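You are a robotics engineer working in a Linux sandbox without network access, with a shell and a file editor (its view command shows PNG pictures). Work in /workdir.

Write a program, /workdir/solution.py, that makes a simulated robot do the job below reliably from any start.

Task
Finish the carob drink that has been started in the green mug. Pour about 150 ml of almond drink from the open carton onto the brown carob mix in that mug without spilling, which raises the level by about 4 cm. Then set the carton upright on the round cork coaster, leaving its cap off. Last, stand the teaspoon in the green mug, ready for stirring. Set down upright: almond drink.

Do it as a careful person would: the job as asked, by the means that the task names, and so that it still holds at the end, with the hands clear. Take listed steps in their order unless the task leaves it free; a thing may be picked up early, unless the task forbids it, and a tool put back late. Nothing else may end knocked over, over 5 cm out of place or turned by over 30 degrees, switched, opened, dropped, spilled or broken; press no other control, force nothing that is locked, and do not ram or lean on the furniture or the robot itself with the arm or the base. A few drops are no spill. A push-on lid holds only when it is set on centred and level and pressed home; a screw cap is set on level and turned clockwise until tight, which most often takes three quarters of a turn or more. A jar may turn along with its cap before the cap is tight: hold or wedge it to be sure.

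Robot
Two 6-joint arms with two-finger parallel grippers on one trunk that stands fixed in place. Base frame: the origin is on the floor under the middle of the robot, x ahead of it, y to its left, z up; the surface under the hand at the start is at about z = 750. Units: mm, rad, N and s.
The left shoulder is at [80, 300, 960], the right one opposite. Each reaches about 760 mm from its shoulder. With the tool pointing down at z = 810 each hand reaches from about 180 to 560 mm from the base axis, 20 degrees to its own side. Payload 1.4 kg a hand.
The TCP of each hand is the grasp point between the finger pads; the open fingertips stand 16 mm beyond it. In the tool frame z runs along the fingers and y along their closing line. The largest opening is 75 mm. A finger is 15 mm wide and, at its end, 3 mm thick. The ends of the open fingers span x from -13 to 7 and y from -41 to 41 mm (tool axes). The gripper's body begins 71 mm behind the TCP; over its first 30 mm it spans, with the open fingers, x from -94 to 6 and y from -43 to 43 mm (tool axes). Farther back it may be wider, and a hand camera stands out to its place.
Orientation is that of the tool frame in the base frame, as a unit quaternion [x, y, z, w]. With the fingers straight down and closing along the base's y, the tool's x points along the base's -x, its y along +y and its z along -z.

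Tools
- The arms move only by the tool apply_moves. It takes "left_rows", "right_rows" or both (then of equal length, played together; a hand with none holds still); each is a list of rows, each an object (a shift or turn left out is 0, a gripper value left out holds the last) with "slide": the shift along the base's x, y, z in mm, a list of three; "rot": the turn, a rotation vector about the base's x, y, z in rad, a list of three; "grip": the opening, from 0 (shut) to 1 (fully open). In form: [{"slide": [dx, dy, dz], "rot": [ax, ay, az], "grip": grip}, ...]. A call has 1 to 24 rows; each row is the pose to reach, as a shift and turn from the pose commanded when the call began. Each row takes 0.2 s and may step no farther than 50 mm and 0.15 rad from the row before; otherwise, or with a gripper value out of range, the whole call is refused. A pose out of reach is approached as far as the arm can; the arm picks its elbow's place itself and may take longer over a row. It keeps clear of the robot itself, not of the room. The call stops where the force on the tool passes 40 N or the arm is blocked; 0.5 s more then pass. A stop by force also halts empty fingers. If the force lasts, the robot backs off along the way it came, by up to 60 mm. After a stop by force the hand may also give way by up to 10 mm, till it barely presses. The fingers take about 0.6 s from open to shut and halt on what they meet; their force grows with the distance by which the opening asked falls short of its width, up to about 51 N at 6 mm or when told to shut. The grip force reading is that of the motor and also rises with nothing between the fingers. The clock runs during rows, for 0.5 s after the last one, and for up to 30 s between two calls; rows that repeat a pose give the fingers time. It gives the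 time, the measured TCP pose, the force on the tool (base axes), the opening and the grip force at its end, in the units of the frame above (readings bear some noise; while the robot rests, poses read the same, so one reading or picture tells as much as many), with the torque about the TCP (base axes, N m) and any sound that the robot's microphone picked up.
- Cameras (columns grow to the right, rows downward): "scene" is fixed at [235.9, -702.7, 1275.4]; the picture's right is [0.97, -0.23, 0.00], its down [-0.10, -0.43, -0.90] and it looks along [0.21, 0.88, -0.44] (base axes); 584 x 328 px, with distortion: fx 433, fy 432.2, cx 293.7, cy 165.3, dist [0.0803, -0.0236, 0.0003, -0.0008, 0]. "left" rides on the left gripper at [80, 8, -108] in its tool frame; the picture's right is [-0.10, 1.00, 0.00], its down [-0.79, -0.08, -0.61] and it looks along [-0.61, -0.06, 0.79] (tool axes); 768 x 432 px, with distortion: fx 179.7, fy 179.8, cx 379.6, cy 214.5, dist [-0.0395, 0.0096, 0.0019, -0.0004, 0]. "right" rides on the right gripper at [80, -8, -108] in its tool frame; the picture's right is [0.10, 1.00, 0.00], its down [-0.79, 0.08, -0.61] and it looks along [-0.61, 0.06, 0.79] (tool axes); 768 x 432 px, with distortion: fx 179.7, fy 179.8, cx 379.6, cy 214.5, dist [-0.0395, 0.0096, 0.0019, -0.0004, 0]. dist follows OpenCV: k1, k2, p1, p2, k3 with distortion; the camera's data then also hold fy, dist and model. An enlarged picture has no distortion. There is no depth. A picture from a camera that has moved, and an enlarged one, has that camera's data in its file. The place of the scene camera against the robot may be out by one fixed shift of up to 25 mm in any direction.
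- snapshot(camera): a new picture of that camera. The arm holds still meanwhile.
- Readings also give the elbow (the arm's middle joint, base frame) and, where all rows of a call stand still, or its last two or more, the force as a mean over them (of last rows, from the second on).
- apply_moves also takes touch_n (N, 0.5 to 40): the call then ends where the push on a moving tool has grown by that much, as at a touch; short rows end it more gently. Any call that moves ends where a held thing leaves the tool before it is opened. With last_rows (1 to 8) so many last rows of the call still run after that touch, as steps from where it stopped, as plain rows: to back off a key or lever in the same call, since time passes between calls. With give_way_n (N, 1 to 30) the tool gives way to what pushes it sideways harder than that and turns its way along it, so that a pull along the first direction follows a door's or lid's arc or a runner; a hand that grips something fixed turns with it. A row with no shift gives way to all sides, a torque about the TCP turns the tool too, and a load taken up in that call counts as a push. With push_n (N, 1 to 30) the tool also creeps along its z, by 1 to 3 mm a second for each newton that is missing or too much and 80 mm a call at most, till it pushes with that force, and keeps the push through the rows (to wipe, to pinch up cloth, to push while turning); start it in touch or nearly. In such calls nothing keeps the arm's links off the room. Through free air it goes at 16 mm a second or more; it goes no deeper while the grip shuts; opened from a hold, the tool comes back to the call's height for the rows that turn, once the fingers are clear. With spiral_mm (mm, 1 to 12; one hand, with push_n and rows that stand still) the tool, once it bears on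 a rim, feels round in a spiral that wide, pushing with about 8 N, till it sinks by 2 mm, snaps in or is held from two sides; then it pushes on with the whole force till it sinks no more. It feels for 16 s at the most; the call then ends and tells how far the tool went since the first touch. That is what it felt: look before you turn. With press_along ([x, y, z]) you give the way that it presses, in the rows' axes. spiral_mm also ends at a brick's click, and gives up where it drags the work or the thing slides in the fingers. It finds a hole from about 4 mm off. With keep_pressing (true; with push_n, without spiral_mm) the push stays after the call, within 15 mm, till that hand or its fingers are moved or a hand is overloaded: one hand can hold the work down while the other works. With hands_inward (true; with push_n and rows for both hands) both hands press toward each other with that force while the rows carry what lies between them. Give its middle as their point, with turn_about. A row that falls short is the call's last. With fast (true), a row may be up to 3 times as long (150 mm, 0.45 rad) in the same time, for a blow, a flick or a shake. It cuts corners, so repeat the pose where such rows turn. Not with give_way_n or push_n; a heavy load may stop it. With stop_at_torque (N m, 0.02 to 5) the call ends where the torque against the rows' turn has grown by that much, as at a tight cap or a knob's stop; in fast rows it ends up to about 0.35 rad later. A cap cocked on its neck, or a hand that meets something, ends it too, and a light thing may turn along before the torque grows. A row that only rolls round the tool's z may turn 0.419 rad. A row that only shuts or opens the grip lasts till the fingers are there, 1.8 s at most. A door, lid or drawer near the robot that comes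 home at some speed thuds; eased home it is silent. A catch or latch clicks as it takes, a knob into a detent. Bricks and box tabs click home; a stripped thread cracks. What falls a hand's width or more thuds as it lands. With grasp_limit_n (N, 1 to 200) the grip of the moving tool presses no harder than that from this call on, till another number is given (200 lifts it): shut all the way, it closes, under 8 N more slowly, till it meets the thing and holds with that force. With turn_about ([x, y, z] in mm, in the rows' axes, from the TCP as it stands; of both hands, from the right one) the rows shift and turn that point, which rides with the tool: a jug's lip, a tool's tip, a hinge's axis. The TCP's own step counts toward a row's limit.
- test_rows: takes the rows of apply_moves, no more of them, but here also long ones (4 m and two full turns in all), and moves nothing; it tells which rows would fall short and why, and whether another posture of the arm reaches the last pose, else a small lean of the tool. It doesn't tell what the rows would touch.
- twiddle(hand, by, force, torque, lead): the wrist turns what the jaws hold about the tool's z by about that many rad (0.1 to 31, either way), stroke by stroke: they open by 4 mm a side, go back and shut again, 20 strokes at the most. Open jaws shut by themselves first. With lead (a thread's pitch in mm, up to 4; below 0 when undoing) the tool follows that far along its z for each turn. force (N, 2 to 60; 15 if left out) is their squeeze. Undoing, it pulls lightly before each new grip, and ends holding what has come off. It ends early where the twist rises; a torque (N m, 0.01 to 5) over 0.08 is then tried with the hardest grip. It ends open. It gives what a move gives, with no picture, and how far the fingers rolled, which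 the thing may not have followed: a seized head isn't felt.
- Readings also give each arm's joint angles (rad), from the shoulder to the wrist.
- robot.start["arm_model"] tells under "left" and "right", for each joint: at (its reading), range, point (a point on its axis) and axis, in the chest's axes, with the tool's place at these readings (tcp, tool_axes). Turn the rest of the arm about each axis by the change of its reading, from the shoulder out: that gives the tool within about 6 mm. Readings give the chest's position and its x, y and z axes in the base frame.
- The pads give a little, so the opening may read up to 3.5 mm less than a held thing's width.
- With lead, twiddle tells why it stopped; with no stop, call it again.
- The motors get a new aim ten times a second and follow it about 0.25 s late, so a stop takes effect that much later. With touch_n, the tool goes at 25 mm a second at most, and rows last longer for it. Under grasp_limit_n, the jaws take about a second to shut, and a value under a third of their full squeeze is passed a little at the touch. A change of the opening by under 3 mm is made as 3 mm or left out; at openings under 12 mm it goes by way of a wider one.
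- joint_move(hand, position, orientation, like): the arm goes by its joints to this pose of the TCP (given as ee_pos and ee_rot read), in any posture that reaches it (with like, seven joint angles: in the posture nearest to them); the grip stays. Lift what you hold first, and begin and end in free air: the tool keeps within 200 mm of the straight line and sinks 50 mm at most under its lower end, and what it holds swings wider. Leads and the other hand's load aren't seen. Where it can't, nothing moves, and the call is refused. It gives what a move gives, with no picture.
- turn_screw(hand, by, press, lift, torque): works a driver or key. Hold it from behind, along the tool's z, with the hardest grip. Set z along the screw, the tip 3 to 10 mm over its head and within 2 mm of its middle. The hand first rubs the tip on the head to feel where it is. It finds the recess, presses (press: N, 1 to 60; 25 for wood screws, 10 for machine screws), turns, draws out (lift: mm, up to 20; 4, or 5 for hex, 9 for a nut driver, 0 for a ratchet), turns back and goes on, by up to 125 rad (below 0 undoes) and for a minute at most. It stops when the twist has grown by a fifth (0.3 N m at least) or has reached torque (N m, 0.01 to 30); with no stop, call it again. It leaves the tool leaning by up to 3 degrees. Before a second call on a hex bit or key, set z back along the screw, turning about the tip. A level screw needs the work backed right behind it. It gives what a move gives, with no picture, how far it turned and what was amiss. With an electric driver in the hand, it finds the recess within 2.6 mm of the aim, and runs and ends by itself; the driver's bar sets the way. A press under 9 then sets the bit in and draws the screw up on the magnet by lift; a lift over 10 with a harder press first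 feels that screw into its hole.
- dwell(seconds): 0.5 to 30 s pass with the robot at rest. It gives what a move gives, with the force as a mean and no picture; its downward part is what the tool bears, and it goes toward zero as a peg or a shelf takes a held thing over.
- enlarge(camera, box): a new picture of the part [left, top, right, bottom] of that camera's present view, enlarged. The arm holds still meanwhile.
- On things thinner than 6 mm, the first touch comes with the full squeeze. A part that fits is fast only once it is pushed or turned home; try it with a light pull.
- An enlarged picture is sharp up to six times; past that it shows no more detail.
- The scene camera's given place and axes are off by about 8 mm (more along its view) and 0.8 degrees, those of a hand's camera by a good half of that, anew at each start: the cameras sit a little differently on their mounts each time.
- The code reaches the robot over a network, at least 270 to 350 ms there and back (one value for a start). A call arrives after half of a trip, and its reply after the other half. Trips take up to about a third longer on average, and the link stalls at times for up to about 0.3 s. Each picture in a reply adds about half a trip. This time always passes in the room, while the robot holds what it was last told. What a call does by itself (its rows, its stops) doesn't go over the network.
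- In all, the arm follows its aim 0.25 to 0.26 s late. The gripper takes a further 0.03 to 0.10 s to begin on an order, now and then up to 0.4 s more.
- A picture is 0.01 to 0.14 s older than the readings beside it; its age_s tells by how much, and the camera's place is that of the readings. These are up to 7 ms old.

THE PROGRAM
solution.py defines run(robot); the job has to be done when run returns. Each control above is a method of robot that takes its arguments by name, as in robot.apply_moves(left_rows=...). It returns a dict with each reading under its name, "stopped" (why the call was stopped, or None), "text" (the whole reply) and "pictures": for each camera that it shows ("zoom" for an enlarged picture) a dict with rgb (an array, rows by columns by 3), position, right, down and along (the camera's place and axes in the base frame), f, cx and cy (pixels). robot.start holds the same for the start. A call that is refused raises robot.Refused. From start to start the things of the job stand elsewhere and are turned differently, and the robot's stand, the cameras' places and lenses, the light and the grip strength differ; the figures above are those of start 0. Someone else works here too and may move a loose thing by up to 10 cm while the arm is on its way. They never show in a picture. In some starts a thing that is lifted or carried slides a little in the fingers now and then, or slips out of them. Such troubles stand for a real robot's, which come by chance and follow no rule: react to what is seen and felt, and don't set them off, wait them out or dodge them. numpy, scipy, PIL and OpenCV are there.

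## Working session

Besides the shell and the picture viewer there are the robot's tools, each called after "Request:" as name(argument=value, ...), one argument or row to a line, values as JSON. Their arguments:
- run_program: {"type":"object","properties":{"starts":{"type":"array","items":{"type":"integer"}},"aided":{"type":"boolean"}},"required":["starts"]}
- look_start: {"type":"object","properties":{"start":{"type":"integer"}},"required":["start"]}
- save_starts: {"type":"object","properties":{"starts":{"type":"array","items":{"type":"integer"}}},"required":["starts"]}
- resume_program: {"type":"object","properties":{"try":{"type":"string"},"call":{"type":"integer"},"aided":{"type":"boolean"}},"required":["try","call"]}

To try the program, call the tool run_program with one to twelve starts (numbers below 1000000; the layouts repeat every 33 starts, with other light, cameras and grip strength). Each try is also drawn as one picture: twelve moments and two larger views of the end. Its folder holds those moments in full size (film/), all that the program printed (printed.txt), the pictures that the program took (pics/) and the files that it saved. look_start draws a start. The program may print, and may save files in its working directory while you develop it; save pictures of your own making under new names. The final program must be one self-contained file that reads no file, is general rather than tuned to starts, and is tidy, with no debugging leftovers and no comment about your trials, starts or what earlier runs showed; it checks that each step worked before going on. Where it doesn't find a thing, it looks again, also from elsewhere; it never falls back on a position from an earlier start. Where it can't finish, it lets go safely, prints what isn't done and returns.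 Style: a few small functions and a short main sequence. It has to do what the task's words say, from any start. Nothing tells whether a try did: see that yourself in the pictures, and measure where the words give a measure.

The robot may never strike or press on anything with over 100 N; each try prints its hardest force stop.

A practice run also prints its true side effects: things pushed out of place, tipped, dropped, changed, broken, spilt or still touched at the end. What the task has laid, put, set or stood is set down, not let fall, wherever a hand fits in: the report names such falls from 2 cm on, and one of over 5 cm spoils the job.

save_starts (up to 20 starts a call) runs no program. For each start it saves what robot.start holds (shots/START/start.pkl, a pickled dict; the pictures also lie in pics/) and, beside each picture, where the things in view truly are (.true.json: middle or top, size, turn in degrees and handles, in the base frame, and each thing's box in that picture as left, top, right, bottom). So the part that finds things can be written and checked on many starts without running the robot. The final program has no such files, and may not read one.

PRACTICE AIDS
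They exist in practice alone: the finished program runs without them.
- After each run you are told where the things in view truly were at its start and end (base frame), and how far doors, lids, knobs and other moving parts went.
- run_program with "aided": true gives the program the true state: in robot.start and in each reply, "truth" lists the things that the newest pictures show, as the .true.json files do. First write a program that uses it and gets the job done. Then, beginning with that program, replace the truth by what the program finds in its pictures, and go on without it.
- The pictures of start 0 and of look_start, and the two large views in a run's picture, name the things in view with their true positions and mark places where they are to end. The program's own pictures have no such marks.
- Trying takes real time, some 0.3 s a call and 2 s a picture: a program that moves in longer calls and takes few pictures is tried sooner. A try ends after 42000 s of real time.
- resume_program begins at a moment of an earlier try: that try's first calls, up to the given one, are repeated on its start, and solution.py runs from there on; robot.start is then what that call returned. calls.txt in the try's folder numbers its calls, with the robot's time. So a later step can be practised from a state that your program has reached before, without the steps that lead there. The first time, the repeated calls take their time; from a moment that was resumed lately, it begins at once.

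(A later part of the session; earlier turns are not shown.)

```bash
cd /workdir; cat src/c_see.py
```

```text
# ---------------------------------------------------------------- seeing

CLIPPED = np.log(256)  # the light from which on a picture only shows white


def picture_pose(picture):
    axes = np.c_[picture["right"], picture["down"], picture["along"]]
    return pose(picture["position"], Rotation.from_matrix(axes).as_matrix())


def project(camera, lens, points):
    """Pixels of points as a pinhole camera sees them; those behind it land far outside the picture."""
    local = (np.asarray(points, float) - camera[:3, 3]) @ camera[:3, :3]
    return local[..., :2] / np.maximum(local[..., 2:], 1.0) * lens["f"] + [lens["cx"], lens["cy"]]


def ramp(values, low, high):
    return np.clip((values - low) / (high - low), 0, 1).astype(np.float32)


class View:
    """A picture of a hand camera, split into the colour channels by which the things are told apart."""

    def __init__(self, arm, picture, box=None):
        self.arm, self.lens, self.box, self.q = arm, picture, box, arm.joints()
        logs = np.log(cv2.GaussianBlur(picture["rgb"].astype(np.float32), (0, 0), 0.7) + 6)
        light = logs.mean(2)
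        if arm.white is None:
            grey = (np.ptp(logs, axis=2) < 0.3) & (logs.max(2) < CLIPPED)
            arm.white = np.median((logs - light[..., None])[grey & (light >= np.median(light[grey]))], axis=0)
        red, green, blue = np.moveaxis(np.minimum(logs - arm.white, CLIPPED - arm.white.max()), 2, 0)
        warm, greenness = red - blue, green - np.maximum(red, blue)
        yellowish = ramp(green - blue - 0.8 * (red - green), -0.1, 0.02) * ramp(greenness, 0.1, 0.03)
        cork = ramp(cv2.dilate(cv2.blur(warm, (5, 5)), np.ones((7, 7))), 0.5, 0.62)
        self.grain = max(picture["f"] / 300, 1.0)
        contrast = cv2.morphologyEx(light, cv2.MORPH_GRADIENT, np.ones((int(2 * self.grain) + 1,) * 2))
        self.channels = {"light": light, "pink": red + blue - 2 * green, "green": ramp(greenness, 0, 0.3),
                         "busy": ramp(contrast, 0.05, 0.17),
                         "cork": ramp(warm, 0.1, 0.6) * yellowish,
                         "beige": ramp(warm, 0.03, 0.3) * yellowish * (1 - cork)}

    def camera(self, error=None):
        return self.arm.pose(self.q, error) @ self.arm.true_mount(error)

    def pixels(self, points):
        return project(self.camera(), self.lens, points)

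    def sample(self, channel, pixels):
        """Values of a channel at pixels, NaN outside the picture."""
        return map_coordinates(self.channels[channel], [pixels[..., 1], pixels[..., 0]], order=1, cval=np.nan)

    def from_above(self, channel, z, centre, reach, cell):
        """A channel laid out on the level plane at height z, round a centre; also the steps of that grid."""
        steps = np.arange(-(reach // cell), reach // cell + 1) * cell
        x, y = np.meshgrid(centre[0] + steps, centre[1] + steps, indexing="ij")
        return self.sample(channel, self.pixels(np.dstack([x, y, np.full(x.shape, z)]))), steps


def mug_shape(u, v):
    """The opening from above, with the green wall showing on the +u side. Gives masks: colour, no colour."""
    r = np.hypot(u, v)
    return (r > 40) & (r < 51) & (u > 28), (r < 33) | ((r > 44) & (r < 54) & (u < 0))


def coaster_shape(u, v):
    r = np.hypot(u, v)
    return r < 46, (r > 55) & (r < 66)


def carton_shape(u, v):
    outside = np.maximum(abs(u) - CARTON[0] / 2, abs(v) - CARTON[1] / 2)
    return (outside < -2) & (np.hypot(u, v) > 20), ((outside > 3) & (outside < 13)) | (np.hypot(u, v) < 10)


def spoon_shape(u, v):
    """The bowl lies on the +u side. The room beyond the two ends counts most, as an edge would run on there."""
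    handle = np.maximum(abs(v) - np.interp(u, [-70, 26], [5, 2]), abs(u + 20) - 50)
    outside = np.minimum(handle, 14.5 * (np.hypot((u - 48) / 22, v / 14.5) - 1))
    return outside < 0.8, (outside > 7) * (outside < 20) * np.where(abs(v) < 10, 7, 1)


def matches(layout, steps, shape, angles, strictness=1.0):
    """The places where a shape fits into a layout from above, the best first: score, offset from the centre and angle."""
    cell = steps[1] - steps[0]
    span = np.arange(-(90 // cell), 90 // cell + 1) * cell
    x, y = np.meshgrid(span, span, indexing="ij")
    layout, scores = np.nan_to_num(layout).astype(np.float32), []
    for angle in angles:
        on, off = shape(x * np.cos(angle) + y * np.sin(angle), y * np.cos(angle) - x * np.sin(angle))
        scores.append(cv2.filter2D(layout, -1, (on / on.sum() - strictness * off / off.sum()).astype(np.float32),
                                   borderType=cv2.BORDER_REPLICATE))
    score = np.max(scores, axis=0)
    for _ in range(5):
        i, j = np.unravel_index(score.argmax(), score.shape)
        yield score[i, j], steps[[i, j]], angles[np.argmax([each[i, j] for each in scores])]
        score[np.hypot(steps[:, None] - steps[i], steps - steps[j]) < 35] = 0


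def mug_outline(eye):
    """Edges seen from `eye`, in the thing's own frame: points, their way along the edge and way into the colour."""
    out, towards = ring(np.arange(0, 360, 7.5) * DEG), unit(eye * [1, 1, 0])
    near, heights = out[out @ towards > 0.4], np.linspace(10, 85, 9)
    edges = [(near * 37.9 + 95 * UP, np.cross(UP, near), near), (near * 36.1 + 2 * UP, np.cross(UP, near), -near)]
    cosine = (36.0 + 0.035 * eye[2]) / np.hypot(eye[0], eye[1])
    for side in (-1, 1) if cosine < 0.6 else ():
        normal = turn("z", side * np.arccos(cosine)) @ towards
        edges.append((np.outer(36.0 + 0.035 * heights, normal) + np.outer(heights, UP), UP, -normal))
    return edges


def coaster_outline(eye):
    out = ring(np.arange(0, 360, 9) * DEG)
    heights = np.where(out @ eye > COASTER_RADIUS, 2.5, 5.6)
    return [(out * 48.4 + np.outer(heights, UP), np.cross(UP, out), -out)]


def carton_outline(eye):
    """The beige parts: the top, the foot of the broad faces and the flap folded down on the narrow faces."""
    edges, spread = [], np.linspace(-0.85, 0.85, 12)
    for normal in ring(np.arange(4) * np.pi / 2):
        along = np.cross(UP, normal)
        edge = normal * [45.3, 29.0, 0] + np.outer(spread, along * CARTON / 2)
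        facing, narrow = (eye - edge[0]) @ normal, abs(normal[0]) > 0.5
        if eye[2] > CARTON[2] + 8 and not (facing > 0 and narrow):
            edges.append((edge + CARTON[2] * UP, along, -normal))
        if facing > 25 and not narrow:
            edges.append((edge + UP, along, UP))
        if facing > 25 and narrow:
            edges += [(normal * 46 + 162.5 * UP + np.outer(np.linspace(4, 24, 8), slope), slope, UP)
                      for slope in (UP + along, UP - along)]
            if eye[2] < CARTON[2]:
                edges.append((edge + CARTON[2] * UP, along, -UP))
    return edges


# For each thing: colour channel, height of its top, shape from above, angles to try and outline
THINGS = {
    "mug": ("green", MUG_TOP, mug_shape, np.arange(0, 360, 20) * DEG, mug_outline),
    "coaster": ("cork", COASTER_TOP, coaster_shape, [0.0], coaster_outline),
    "carton": ("beige", TABLE + CARTON[2], carton_shape, np.arange(0, 180, 7.5) * DEG, carton_outline),
}
# How firmly a fit holds x, y and yaw to their first guess; round things have no yaw to fit
HOLD = {"mug": [0.02, 0.02, 1000], "coaster": [0.02, 0.02, 1000], "carton": [0.02, 0.02, 1]}


def trace(view, name, T, reach):
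    """Finds the edges of a thing that is near the pose T: rows of own point, pixel and edge normal; and their share."""
    channel, outline = THINGS[name][0], THINGS[name][4]
    edges = outline(place(np.linalg.inv(T), view.camera()[:3, 3]))
    points, along, inward = (np.vstack([np.broadcast_to(edge[i], edge[0].shape) for edge in edges]) for i in range(3))
    pixels = view.pixels(place(T, points))
    normals = unit(view.pixels(place(T, points + along)) - pixels)[:, ::-1] * [-1, 1]
    normals *= np.sign(np.sum((view.pixels(place(T, points + inward)) - pixels) * normals, axis=1))[:, None]
    offsets = np.arange(-reach - 1.5, reach + 1.6, 0.25) * view.grain
    profiles = view.sample(channel, pixels[:, None] + normals[:, None] * offsets[:, None])
    rises = np.nan_to_num(profiles[:, 12:] - profiles[:, :-12])
    peaks, index = rises.argmax(1), np.arange(rises.shape[1])
    good = ~np.isnan(profiles).any(1) & (rises.max(1) > 0.35) & (peaks > 1) & (peaks < index[-2])
    weights = np.clip(rises - 0.6 * rises.max(1, keepdims=True), 0, None) * (abs(index - peaks[:, None]) < 8) + 1e-9
    found = pixels + normals * (weights @ offsets[6:-6] / weights.sum(1))[:, None]
    return np.c_[points, found, normals][good], good.mean()


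def misfit(view, camera, edges, T):
    """How far the traced edges lie from those of a thing at the pose T, in units of the tracing noise."""
    gaps = project(camera, view.lens, place(T, edges[:, :3])) - edges[:, 3:5]
    return np.sum(gaps * edges[:, 5:7], axis=1) / view.grain


def refine(view, name, guess, frame=standing, hold=None, share=0.4, reach=8):
    """Fits the three numbers of a thing's frame to its edges; gives them and the edges, or None if too few fit."""
    values, camera, hold = guess, view.camera(), HOLD[name] if hold is None else hold
    for width in (reach, 5, 4):
        edges, found = trace(view, name, frame(*values), width)
        if found < 0.7 * share:
            return None
        values = least_squares(lambda x: np.r_[misfit(view, camera, edges, frame(*x)), (x - guess) * hold],
                               values, loss="soft_l1", x_scale=[1, 1, 0.02]).x
    fitting = abs(misfit(view, camera, edges, frame(*values))) < 3
    return (values, edges) if found * fitting.mean() >= share else None


def spot_thing(view, name, centre=(500, 100), reach=450, floor=TABLE):
    """Looks for the mug, coaster or carton in one view; gives its spot (x, y, yaw) and traced edges, or None.

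    Other things share the colours of carton and coaster: the worse a place matches, the more edges have to show there.
    """
    channel, top, shape, angles, _ = THINGS[name]
    for score, offset, angle in matches(*view.from_above(channel, top + floor - TABLE, centre, reach, 3), shape, angles):
        guess = np.r_[centre[:2] + offset, angle if name == "carton" else 0.0]
        found = score > 0.5 and refine(view, name, guess, lambda *spot: standing(*spot, floor),
                                       share=0.5 if name == "mug" else 0.46 / score)
        if found:
            return found
    return None


def carton_nearby(view, frame):
    """The carton's frame as seen from close by; None if it does not stand about where the given frame has it."""
    def quality(T):
        edges, found = trace(view, "carton", T, 4)
        return found * np.mean(1 / (1 + misfit(view, view.camera(), edges, T) ** 2))

    fits = [refine(view, "carton", guess, lambda *shift: frame @ pose(shift), [0.2, 0.1, 0.2], share=0.28, reach=16)
            for guess in lattice([0], [0, -5, 5, -10, 10], [0, -5, 5])]
    found = max((frame @ pose(fit[0]) for fit in fits if fit and len(fit[1]) >= 12), key=quality, default=None)
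    return found if found is not None and np.linalg.norm(found - frame) < 18 else None


def amid_bare(busy):
    """A busy channel kept only amid large bare areas, which leaves out the table's edge and the floor beyond it."""
    bare = cv2.erode(np.uint8(busy < 0.3), np.ones((5, 5)))
    _, labels, stats, _ = cv2.connectedComponentsWithStats(bare, connectivity=4)
    inside = np.zeros_like(bare)
    for label in 1 + np.nonzero(stats[1:, cv2.CC_STAT_AREA] > 0.08 * bare.size)[0]:
        cv2.fillConvexPoly(inside, cv2.convexHull(cv2.findNonZero(np.uint8(labels == label))), 1)
    return busy * inside


def spot_spoon(view, centre, reach):
    """Looks for the spoon lying on the table, coarsely and then finely; gives its spot (x, y, yaw), or None.

    Within a short reach little else can pass for it, so a poorer match will do there.
    """
    view.channels["lying"], angles = amid_bare(view.channels["busy"]), np.arange(0, 360, 5) * DEG
    for cell, span in ((2.5, reach + 90), (1.0, 100)):
        layout, steps = view.from_above("lying", TABLE + 7, centre, span, cell)
        disc = cv2.getStructuringElement(cv2.MORPH_ELLIPSE, (int(12 / cell) + 1,) * 2)
        solid = cv2.morphologyEx(np.nan_to_num(layout), cv2.MORPH_CLOSE, disc)
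        score, offset, angle = next(matches(solid, steps, spoon_shape, angles, strictness=2.2))
        centre, angles = centre[:2] + offset, angle + np.arange(-4, 5) * DEG
    return np.r_[centre, angle] if score > np.interp(reach, [30, 110], [0.42, 0.58]) else None


def bare_table(view, spoon):
    """Gives a function that tells for points near the spoon how far the table round them is bare, but for the spoon."""
    layout, steps = view.from_above("busy", TABLE, spoon, 250, 2)
    u, v, _ = np.moveaxis(lattice(steps, steps, [0]).reshape(*layout.shape, 3) @ turn("z", spoon[2]), 2, 0)
    bare = (cv2.blur(np.nan_to_num(layout, nan=1), (3, 3)) < 0.55) | ((abs(u) < 86) & (abs(v) < 30))
    room = 2 * cv2.distanceTransform(bare.astype(np.uint8), cv2.DIST_L2, 3)
    return lambda points: map_coordinates(room, (points[:, :2] - spoon[:2] - steps[0]).T / 2, order=0)


def handle_offset(view, mug):
    """From the mug's axis to the middle of its handle; zero if that does not show beside the mug's body."""
    out, foot = ring(np.arange(0, 360, 5) * DEG), np.r_[mug[:2], TABLE]
    loops, eye = out[:, None] * MUG_HANDLE[:, :1] + MUG_HANDLE[:, 1:] * UP, view.camera()[:3, 3] - foot
    sights = np.array([loops + (eye - loops) * (z - loops[..., 2:]) / (eye[2] - loops[..., 2:]) for z in range(0, 100, 19)])
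    beside = np.linalg.norm(sights[..., :2], axis=-1).min(0) > MUG_OUTER + 4
    green = np.mean(beside * (view.sample("green", view.pixels(foot + loops)) > 0.4), axis=1)
    return 55 * unit(out[green == green.max()].mean(0)[:2]) if green.max() >= 0.5 else np.zeros(2)


def drink_level(view, mug, lowest, highest):
    """Height of the drink over the table, read where it meets the far wall of the mug; None if that is unclear.

    The drink is pinker than the wall, unless it is not mixed yet; a fine dark line runs along its edge.
    """
    eye, heights = view.camera()[:3, 3], np.arange(lowest - 3, highest + 4, 0.5)
    out = ring(bearing(eye, mug) + np.linspace(-45, 45, 41) * DEG)
    points = np.r_[mug[:2], TABLE] + (33.2 + 0.035 * heights)[:, None, None] * out + heights[:, None, None] * UP
    at_rim = points + (eye - points) * (MUG_TOP - points[..., 2:]) / (eye[2] - points[..., 2:])
    visible = np.linalg.norm(at_rim[..., :2] - mug[:2], axis=2) < MUG_INNER - 1.5

    def along_wall(channel, pattern):
        values = np.where(visible, view.sample(channel, view.pixels(points)), np.nan)
        fits = np.ma.masked_invalid(np.lib.stride_tricks.sliding_window_view(values, 14, axis=0) @ pattern)
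        return np.where(fits.count(1) >= 10, np.ma.median(fits, axis=1).filled(0), 0)

    strength = (along_wall("pink", np.repeat([1, 0, -1], [6, 2, 6]) / 6)
                + along_wall("light", np.repeat([1, 0, -2, 0, 1, 0], [3, 2, 3, 2, 3, 1]) / 15))
    if strength.max() < 0.02:
        return None
    weights = np.clip(strength - 0.7 * strength.max(), 0, None) * (abs(np.arange(len(strength)) - strength.argmax()) < 8)
    return weights @ (heights[:len(strength)] + 3.25) / weights.sum()


def stream_width(view, mug):
    """The width of the stream, a bright bar across the mug's mouth; 0 if there is none, or only drops.

    Where the picture is clipped at white, the stream is brighter than it reads.
    """
    mouth = standing(mug[0], mug[1], bearing(mug, view.camera()[:2, 3]), MUG_TOP)
    points = place(mouth, lattice(np.arange(-15, 15, 0.5), np.arange(-26, 26, 0.25), [0])).reshape(60, -1, 3)
    light = np.exp(view.sample("light", view.pixels(points)))
    excess = light / cv2.morphologyEx(light, cv2.MORPH_OPEN, np.ones((1, 77))) - 1
    profile = np.percentile(cv2.dilate(excess * np.where(np.log(light) > CLIPPED, 6, 1), np.ones((1, 21))), 25, axis=0)
    if not profile.max() > 0.42:
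        return 0.0
    near = excess[:, abs(np.arange(len(profile)) - profile.argmax()) < 30]
    return 0.25 * np.median(np.sum(near > near.max(1, keepdims=True) / 2, axis=1))


def matching_pixels(*views):
    """Rows of two pixels, one in each view, that show the same detail."""
    details = (view.channels["light"] - cv2.blur(view.channels["light"], (41, 41)) for view in views)
    sift = cv2.SIFT_create(contrastThreshold=0.02)
    (old, olds), (new, news) = (sift.detectAndCompute(np.uint8(255 * ramp(d, -0.85, 0.85)), None) for d in details)
    pairs = cv2.BFMatcher().knnMatch(olds, news, 2) if min(len(old), len(new)) > 1 else []
    return np.reshape([old[a.queryIdx].pt + new[a.trainIdx].pt for a, b in pairs if a.distance < 0.75 * b.distance], (-1, 4))


def slid_hold(first, view, hold):
    """The hold on the carton by the print on its near face, given the hold at a first view; None if too little matches.

    The carton can slide down and pivot between the pads; it also rocks sideways a little, which is fitted but not kept.
    """
    def after(down, pivot, rock=0.0):
        return pose([0, rock, down]) @ hold @ pose(rotation=turn("y", pivot * DEG))

    mount, pixels = view.arm.true_mount(), matching_pixels(first, view)
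    camera, lens = hold @ mount, first.lens
    rays = np.c_[pixels[:, :2] - [lens["cx"], lens["cy"]], np.full(len(pixels), lens["f"])] @ camera[:3, :3].T
    points = camera[:3, 3] - rays / rays[:, :1] * (camera[0, 3] + CARTON[0] / 2)
    on_face = abs(points[:, 1]) < 26
    if on_face.sum() < 12:
        return None
    fit = least_squares(lambda slide: (project(after(*slide) @ mount, view.lens, points) - pixels[:, 2:])[on_face].ravel(),
                        np.zeros(3), loss="cauchy", f_scale=2)
    return after(*fit.x[:2]) if np.sum(abs(fit.fun).reshape(-1, 2).max(1) < 3) >= 12 else None


def newcomer(empty, view, mug):
    """The points of the largest thin thing that has come into view over the mug, taken as upright over its middle."""
    before, near = empty.channels["light"], np.ones((5, 5))
    shade = cv2.medianBlur(np.uint8(255 * ramp(view.channels["light"] - before, -1, 1)), 31) / np.float32(127.5) - 1
    after = view.channels["light"] - shade
    view.channels["change"] = np.maximum(after - cv2.dilate(before, near), cv2.erode(before, near) - after)
    aside, height = np.meshgrid(np.arange(-70, 71), np.arange(-30, 71))
    across = ring(bearing(mug, view.camera()[:2, 3]) + np.pi / 2)
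    points = np.r_[mug[:2], MUG_TOP] + aside[..., None] * across + height[..., None] * UP
    changed = view.sample("change", view.pixels(points)) > 0.07
    labels = cv2.connectedComponents(cv2.dilate(np.uint8(changed), near))[1]
    return points[changed & (labels == np.bincount(labels[changed], minlength=1).argmax())]


def handle_on_rim(sightings):
    """Whether a spoon's handle leans on the mug's rim: a thin, busy line at the same place in all sightings of the mug."""
    way, skew, lean = lattice(np.arange(0, 360, 4), np.arange(-45, 46, 15), np.arange(10, 46, 5)).T * DEG
    axes = (ring(way + skew) * np.sin(lean)[:, None] + np.outer(np.cos(lean), UP))[:, None]
    scores = []
    for mug, view in sightings:
        lines = np.r_[mug[:2], MUG_TOP] + (MUG_INNER - 2) * ring(way)[:, None] + axes * np.arange(-8, 37, 4)[:, None]
        across = unit(np.cross(axes, lines - view.camera()[:3, 3]))
        busy = view.sample("busy", view.pixels(lines[:, :, None] + across[:, :, None] * np.arange(-12, 13)[:, None]))
        edges = np.minimum(busy[..., 7:12].max(2), busy[..., 13:18].max(2))
        scores.append(np.nan_to_num(edges - np.minimum(busy[..., :5].mean(2), busy[..., -5:].mean(2))).mean(1))
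    return len(scores) > 1 and np.min(scores, axis=0).max() > 0.58


def find_fingertips(views):
    """Pixels of the open fingertips, from pictures of them against different backgrounds; None if unclear."""
    light = np.max([view.channels["light"] - np.percentile(view.channels["light"], 80) for view in views], axis=0)
    dark = cv2.morphologyEx((light < -0.5).astype(np.uint8), cv2.MORPH_OPEN, np.ones((3, 3), np.uint8))
    count, labels, stats, _ = cv2.connectedComponentsWithStats(dark)
    rooted = [i for i in range(1, count) if i in labels[-1]]
    tips = []
    for i in sorted(rooted, key=lambda i: stats[i, cv2.CC_STAT_AREA])[-2:]:
        top = stats[i, cv2.CC_STAT_TOP]
        tips.append([np.nonzero(labels[top:top + 4] == i)[1].mean(), top])
    expected = project(views[0].arm.mount, views[0].lens, FINGERTIPS)
    if len(tips) != 2 or abs(np.array(sorted(tips)) - expected).max() > 75:
        return None
    return views[0].lens, np.array(sorted(tips))


def gather(views, slack):
    """The places where things were seen to stand, as (name, spot), and the sightings, as (view, place's index, edges).

    A thing that is seen farther than slack from where it was seen before counts as standing in a new place.
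    """
    stands, sightings = [], []
    for view, name in itertools.product(views, THINGS):
        found = spot_thing(view, name)
        if found is None:
            continue
        spot, edges = found
        same = [i for i, (other, known) in enumerate(stands)
                if other == name and apart(spot, known) < slack and abs(wrap(spot[2] - known[2], np.pi)) < slack / 100]
        if not same:
            same, stands = [len(stands)], stands + [(name, spot)]
        edges[:, :2] *= np.sign(np.cos(spot[2] - stands[same[0]][1][2]))
        sightings.append((view, same[0], edges))
    return stands, sightings


def adjust(arms, stands, sightings, tolerance):
    """Fits the arms' errors and the spots together to all traced edges; sets the errors and gives the spots."""
    size, first = len(ERROR_SPREAD), np.array([spot for _, spot in stands])
    hold, views = np.array([HOLD[name] for name, _ in stands]), {view for view, _, _ in sightings}

    def unpack(x):
        return dict(zip(arms, x[:2 * size].reshape(2, -1) * ERROR_SPREAD)), x[2 * size:].reshape(-1, 3)

    def residuals(x):
        errors, spots = unpack(x)
        cameras, frames = {view: view.camera(errors[view.arm]) for view in views}, [standing(*spot) for spot in spots]
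        gaps = np.concatenate([misfit(view, cameras[view], edges, frames[i]) for view, i, edges in sightings]) / tolerance
        tips = [(project(arm.true_mount(errors[arm]), arm.tips[0], FINGERTIPS) - arm.tips[1]).ravel() / 2
                for arm in arms if arm.tips]
        return np.concatenate([0.6 * gaps / (1 + gaps ** 2) ** 0.25, x[:2 * size], ((spots - first) * hold).ravel(), *tips])

    start = np.r_[np.concatenate([arm.error / ERROR_SPREAD for arm in arms]), first.ravel()]
    errors, spots = unpack(least_squares(residuals, start, x_scale="jac", ftol=1e-5, max_nfev=40).x)
    for arm in arms:
        arm.error = errors[arm]
    return spots


def calibrate(arms, views):
    """Works out the arms' errors, going through the views anew as the fit gets better; gives the things' spots."""
    for slack, tolerance in ((120, 3.0), (15, 1.0), (8, 1.0)):
        stands, sightings = gather(views, slack)
        if any(sum(view.arm is arm for view, _, _ in sightings) < 4 for arm in arms):
            raise Trouble("too little of the things is in sight")
        spots = adjust(arms, stands, sightings, tolerance)
    support = np.bincount([i for _, i, _ in sightings], [len(edges) for _, _, edges in sightings])
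    return {stands[i][0]: spots[i] for i in np.argsort(support)}
```

```bash
cd /workdir; cmp solution.py runs/062_start411/solution.py && echo same; cat src/d_plan.py
```

```text
same
# ---------------------------------------------------------------- planning

# Where to look first
WORK_AREA = np.array([(280, -160, 750), (280, -160, 850), (280, 400, 750), (280, 400, 950), (760, -100, 750),
                      (760, 320, 750), (680, 320, 950)])
USUAL_SPOTS = {"mug": (480, 0), "coaster": (560, 150), "carton": (460, 230), "spoon": (430, -170)}
SEARCH_SHIFTS = [np.zeros(3), *(160 * ring(np.array([0, 180, 240, 300, 120, 60]) * DEG))]
CARTON_POINTS = lattice(np.linspace(-45, 45, 7), [-30, 30], np.linspace(0, CARTON[2], 28))
SPOON_POINTS = lattice([-60, -20, 20, 60], [0], [0])
HAND_POINTS = np.vstack([lattice(np.linspace(-94, 10, 7), [-58, 58], [-58]), lattice([-40, 7], [-45, 45], [-20]),
                         lattice(np.linspace(-94, 6, 5), [-45, 45], [-75, -100]),
                         lattice([65, 95], [-10, 25], [-122, -94])])


class Scene:
    """The arms and what is known of the things."""

    def __init__(self, robot):
        self.left, self.right = self.arms = [Arm(robot, name) for name in SIDE]
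        self.spots = {}  # name: (x, y, yaw) for the things that stand free
        self.handle = np.zeros(2)  # from the mug's axis to its handle; zero while that may be anywhere round it
        self.level = self.goal = None  # of the drink in the mug
        self.weight = USUAL_WEIGHT  # of the carton
        self.wet_tilt = 0.0  # of the carton when the drink last ran
        self.first_view = self.first_hold = None  # of the carton in the fingers

    def other(self, arm):
        return self.right if arm is self.left else self.left

    def floor(self, name):
        """The height of what a thing was last known to stand on."""
        if name == "carton" and {name, "coaster"} <= set(self.spots) and apart(self.spots[name], self.spots["coaster"]) < 40:
            return COASTER_TOP
        return TABLE

    def room(self, balls, ignore=()):
        """The least distance of balls (x, y, z, radius) from the table, the robot's platform and the things."""
        x, y, z, radius = balls.T
        gaps = [np.where(z < 930, np.maximum(x - 150, z - 900), np.inf)] + ([] if "table" in ignore else [z - TABLE])
        for name, offset, reach, top in (("mug", 0, MUG_OUTER + 2, MUG_TOP), ("carton", 0, 55, TABLE + SPOUT_TOP + 6),
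                                         ("mug", self.handle, MUG_REACH - np.hypot(*self.handle), MUG_TOP - 5)):
            if name in self.spots and name not in ignore:
                gaps.append(np.maximum(apart((x, y), self.spots[name][:2] + offset) - reach, z - top))
        return (np.min(gaps, axis=0) - radius).min()

    def ease(self, arm, poses, load=0.0, ignore=(), fingers=True, slack=0.0):
        """How comfortably the arm takes all these poses, as a joint margin; below zero if it cannot."""
        worst = 0.3
        for T in poses:
            worst = min(worst, arm.margin(T, load))
            if worst < 0:
                break
            balls = arm.body(arm.solve(T))
            worst = min(worst, (self.room(balls if fingers else balls[:-4], ignore) + slack) / 150)
        return worst


def best(options, what):
    """The option with the greatest merit, without that merit, which comes first in each."""
    option = max(options, key=lambda option: option[0], default=None)
    if option is None:
        raise Trouble(f"no way was found to {what}")
    return option[1:]


def viewpoints(arm, scene, target, azimuth, distance, elevations, swept=None, screen=None):
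    """Postures in which the camera has a free view of a target, first those that are nearest to the given place.

    The arm keeps away from the balls that the other arm will sweep through, and looks past those of a screen.
    """
    swept = scene.other(arm).bulk() if swept is None else swept
    screen = swept if screen is None else screen
    changes = lattice(np.arange(-80, 81, 20) * DEG, (np.array(elevations) - elevations[0]) * DEG,
                      [0, -50, 60, 130, 200], [0, -0.22], [0, -0.4, 0.4, -0.75, 0.75], [0, -0.6, 0.6])
    for turned, raised, farther, nod, pan, roll in changes[np.argsort(abs(changes) @ [1.4, 3, 0.006, 1, 1.5, 0.3])]:
        heading, pitch = azimuth + turned + np.pi, elevations[0] * DEG + raised
        eye = target - (distance + farther) * pointing(heading, pitch)[:, 2]
        R = pointing(heading, pitch, roll) @ turn("x", pan) @ turn("y", 0.11 - nod)
        T = pose(eye - R @ arm.mount[:3, 3], R)
        if arm.margin(T) > 0.08:
            balls, line = arm.body(arm.solve(T)), np.c_[np.linspace(eye, target, 16)[:-4], np.full(12, 15.0)]
            if gap(balls, swept) > 50 and scene.room(balls) > 35 and min(gap(line, screen), scene.room(line)) > 0:
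                yield arm.solve(T)


def carton_grip(pitch, askew=0.0):
    """The TCP in the carton's frame when the fingers hold its broad faces from a narrow side, pitched down.

    Fingers that come askew reach only just past the corners.
    """
    pitches = np.array([18, 30, 45, 60, 90]) * DEG
    depth, drop = np.interp(pitch, pitches, [34, 28, 28, 33, 45]), np.interp(pitch, pitches, [72, 66, 52, 44, 40])
    if abs(askew) > 12 * DEG:
        depth = 8 - 16 * np.cos(pitch) + CARTON[1] / 2 * np.sin(abs(askew))
    face = pose([-CARTON[0] / 2, 0, CARTON[2] - drop], turn("z", askew))
    return face @ pose([depth, -np.clip(depth * np.tan(askew), -4, 4), 0], pointing(0, pitch))


def hover(T):
    """T raised until the fingertips are clear of a standing carton's top."""
    return above(T, TABLE + CARTON[2] + 32 - T[2, 3])


def grip_ease(scene, frame, grip, load=HEAVIEST):
    """How comfortably the left hand comes down over a carton that stands at frame, and bears a load."""
    arm, T = scene.left, frame @ grip
    arm.load_point = place(np.linalg.inv(grip), CARTON_MIDDLE)
    return min(scene.ease(arm, [T, above(T, CARRY_HEIGHT)], load, ["carton"]), arm.margin(hover(T)))


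def pouring_grips(scene, spot):
    """The flat grips, fit for pouring, that can be taken on a carton at spot: (merit, frame, grip)."""
    for pitch, flip in itertools.product(POUR_PITCHES, (0, np.pi)):
        frame, grip = standing(spot[0], spot[1], spot[2] + flip), carton_grip(pitch)
        comfort = grip_ease(scene, frame, grip)
        if comfort > 0.05:
            yield min(comfort, 0.15) - 0.5 * (pitch - POUR_PITCHES[0]), frame, grip


def facings(scene, spot):
    """The ways that a carton at spot could face, by how well it can then be gripped for pouring: (merit, yaw)."""
    for change in np.arange(-60, 61, 10) * DEG:
        yaw = bearing(scene.left.shoulder, spot) + change
        comfort = grip_ease(scene, standing(spot[0], spot[1], yaw), carton_grip(POUR_PITCHES[0]))
        yield min(comfort, 0.13) - 0.01 * abs(change), yaw


def turning_grips(scene, spot):
    """Grips with which a carton at spot can be turned to face a better way: (merit, frame, grip, turn)."""
    x, y, yaw = spot
    facing, = best(facings(scene, spot), "turn the carton")
    for pitch, flip, askew in lattice(np.arange(20, 91, 10), (0, 180), (0, 9, 15, 19, 23)) * DEG:
        wanted = wrap(facing - yaw - flip)
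        frame, askew = standing(x, y, yaw + flip), askew * np.sign(wanted)
        comfort = grip_ease(scene, frame, carton_grip(pitch, askew), 0)
        if comfort < 0.04 or abs(wanted) > 120 * DEG:
            continue
        further = np.clip(wanted - askew, -45 * DEG, 45 * DEG)
        grip = carton_grip(pitch, askew)
        if min(grip_ease(scene, frame @ standing(0, 0, further * part, 0), grip, 0) for part in (0.5, 1)) > 0.04:
            yield min(comfort, 0.12) - 0.5 * abs(askew) - 0.03 * abs(wanted), frame, grip, further


def upright(frame):
    """The frame of a carton at carrying height, straightened up about its middle."""
    return standing(*place(frame, CARTON_MIDDLE)[:2], spot_of(frame)[2], TABLE + CARRY_HEIGHT)


def carried(arm, frame, load):
    """The TCP for carrying the carton at a frame, leant forward where its weight would make the wrist droop too far."""
    T = frame @ arm.hold
    for lean in np.arange(0.02, 0.29, 0.02):
        leant = frame @ pose(CARTON_MIDDLE + CARTON[0] / 2 * lean * UP, turn("y", lean)) @ pose(-CARTON_MIDDLE) @ arm.hold
        if arm.droop(T, load) < MOST_DROOP or arm.margin(leant, load) < 0.02:
            break
        T = leant
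    return T


def pour_pose(mug, hold, heading, tilt):
    """The TCP when the carton is tilted so far: as low as may be, and from DRY_TILT on with the lip over the mug."""
    out = ring(np.array(-POUR_SIDE))
    R = turn("z", heading) @ matrix(np.cross(UP, out) * tilt)
    short = np.interp(tilt, [0, 25 * DEG, DRY_TILT], [150, 85, 10])
    lip = np.r_[mug[:2], 0] - short * turn("z", heading) @ out
    carton = pose(lip - R @ (out * SPOUT_RADIUS + SPOUT_TOP * UP), R)
    points = np.vstack([place(carton, CARTON_POINTS), place(carton @ hold, HAND_POINTS)])
    floor = np.interp(np.linalg.norm(points[:, :2] - mug[:2], axis=1), [50, 62, 88, 112],
                      [MUG_TOP + 12, MUG_TOP + 4, MUG_TOP, TABLE + CARRY_HEIGHT])
    return above(carton @ hold, (floor - points[:, 2]).max())


def pour_headings(scene):
    """Headings of the held carton with which it can be tipped over the mug: (merit, heading)."""
    arm, mug = scene.left, scene.spots["mug"]
    for heading in np.arange(-120, 80, 5) * DEG:
        poses = [pour_pose(mug, arm.hold, heading, tilt) for tilt in np.linspace(LAST_TILT, 0, 7)]
        comfort = min(arm.margin(T, arm.load) for T in poses)
        if comfort > 0:
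            droop = max(arm.droop(T, arm.load) for T in poses[:4]) - 0.8 * MOST_DROOP
            yield min(comfort, 0.2) - 2.5 * max(droop, 0) - 0.02 * abs(heading - bearing(arm.shoulder, mug)), heading


def coaster_frames(scene):
    """Poses in which the held carton can be set on the coaster: (merit, frame)."""
    arm, (x, y, _) = scene.left, scene.spots["coaster"]
    for change in np.arange(-90, 91, 10) * DEG:
        frame = standing(x, y, bearing(arm.shoulder, (x, y)) + change, COASTER_TOP)
        comfort = grip_ease(scene, frame, arm.hold, arm.load)
        if comfort > 0.02:
            droop = arm.droop(frame @ arm.hold, arm.load) - MOST_DROOP
            yield min(comfort, 0.2) - 2 * max(droop, 0) - 0.05 * abs(change), frame


def spoon_grip(along, heading, pitch):
    """The TCP in the spoon's frame when the fingertips stand on the table on either side of the handle."""
    R = pointing(heading, pitch)
    lowest = min(([7, 0, 16], [-8, 0, 16]), key=lambda corner: (R @ corner)[2])
    return pose([along, 0, 0] - R @ lowest, R)


def over_spoon(T):
    """Where the hand waits over a grip T on the spoon; with flat fingers it keeps back, so as to see all of the spoon."""
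    return pose(120 * UP - 110 * (T[2, 0] < 0) * T[:3, 2] * [1, 1, 0]) @ T


def spoon_ease(scene, frame, grip, slack=0.0):
    T = frame @ grip
    return scene.ease(scene.right, [above(T, -8), above(T, 60), over_spoon(T)], ignore=["table"], slack=slack)


def standing_grips(scene, spot):
    """Grips on the handle's end with the camera on the bowl's side, fit to stand the spoon up: (merit, frame, grip)."""
    for pitch in np.array([100, 110, 120]) * DEG:
        grip = spoon_grip(STANDING_GRIP, np.pi, pitch)
        comfort = spoon_ease(scene, standing(*spot), grip)
        if comfort > 0.05:
            yield min(comfort, 0.2) - 0.2 * (pitch - 100 * DEG), standing(*spot), grip


def spoon_lays(scene, spot, bare):
    """Frames on the bare table where the spoon would offer a standing grip, or lie nearer the arm: (merit, frame)."""
    shoulder = scene.right.shoulder
    for shift, way in [(0, 0), *lattice([45, 95, 150], np.arange(0, 360, 45) * DEG)]:
        path = np.r_[spot[:2], 0] + np.outer(np.linspace(min(shift, 30), shift, 25), ring(np.array(way)))
        middle = path[-1]
        nearer = apart(spot, shoulder) - apart(middle, shoulder)
        if nearer < -40 or bare(path).min() < 22:
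            continue
        for yaw in np.arange(0, 360, 15) * DEG:
            frame = standing(middle[0], middle[1], yaw)
            room = bare(place(frame, SPOON_POINTS)).min()
            if room > 25:
                offer = max((merit for merit, _, _ in standing_grips(scene, (middle[0], middle[1], yaw))), default=0)
                if offer > 0.11 or nearer > 40:
                    yield offer + min(room, 50) / 500 + (nearer - 1.2 * shift) / 4000, frame


def relaying_grips(scene, spot, bare):
    """Grips with which the spoon can be laid better: (merit, frame, grip, new frame).

    Fingers that come askew turn the spoon as they shut, for which it needs room. The balls round the hand are generous,
    so the grips of last resort are allowed some slack.
    """
    frame, lays = standing(*spot), sorted(spoon_lays(scene, spot, bare), key=lambda lay: -lay[0])
    angles = lattice([0, 180], [48, 60, 75, 90, 105, 120], [0, -15, 15, -30, 30, -42, 42]) * DEG
    for (rank, along), (heading, pitch, askew) in itertools.product(enumerate(RELAYING_GRIPS), angles):
        grip = spoon_grip(along, heading + askew, pitch)
        comfort, hold = min(spoon_ease(scene, frame, grip, 10 if rank else 0), 0.15), square(grip)
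        room = bare(place(frame @ grip @ np.linalg.inv(hold), SPOON_POINTS)).min()
        for merit, lay in lays if comfort > 0.05 and (room > 15 or not askew) else ():
            if spoon_ease(scene, lay, hold) > 0.08:
                yield merit + comfort - rank - 0.2 * abs(askew) - 0.1 * abs(pitch - np.pi / 2), frame, grip, lay
                break


def spoon_in_mug(mug, heading):
    """The spoon's frame when it stands on the bottom of the mug, leaning a little along a heading."""
    R = turn("z", heading) @ turn("y", 10 * DEG) @ turn("z", np.pi) @ turn("y", np.pi / 2)
    return pose(np.r_[mug[:2], TABLE + 9] - 9 * ring(np.array(heading)) - R @ SPOON_TIP, R)


def backed_off(T):
    """T drawn back along the fingers and up, clear of the mug and the spoon in it."""
    return above(T @ pose([0, 0, -60]), 30)


def spoon_headings(scene):
    """Headings with which the held spoon can be lowered into the mug: (merit, heading)."""
    arm, mug = scene.right, scene.spots["mug"]
    for change in np.arange(-90, 91, 10) * DEG:
        heading = bearing(arm.shoulder, mug) + change
        T = spoon_in_mug(mug, heading) @ arm.hold
        comfort = scene.ease(arm, [T, above(T, 115), backed_off(T)], fingers=False)
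        if comfort > 0.03:
            yield comfort - 0.03 * abs(change), heading
```

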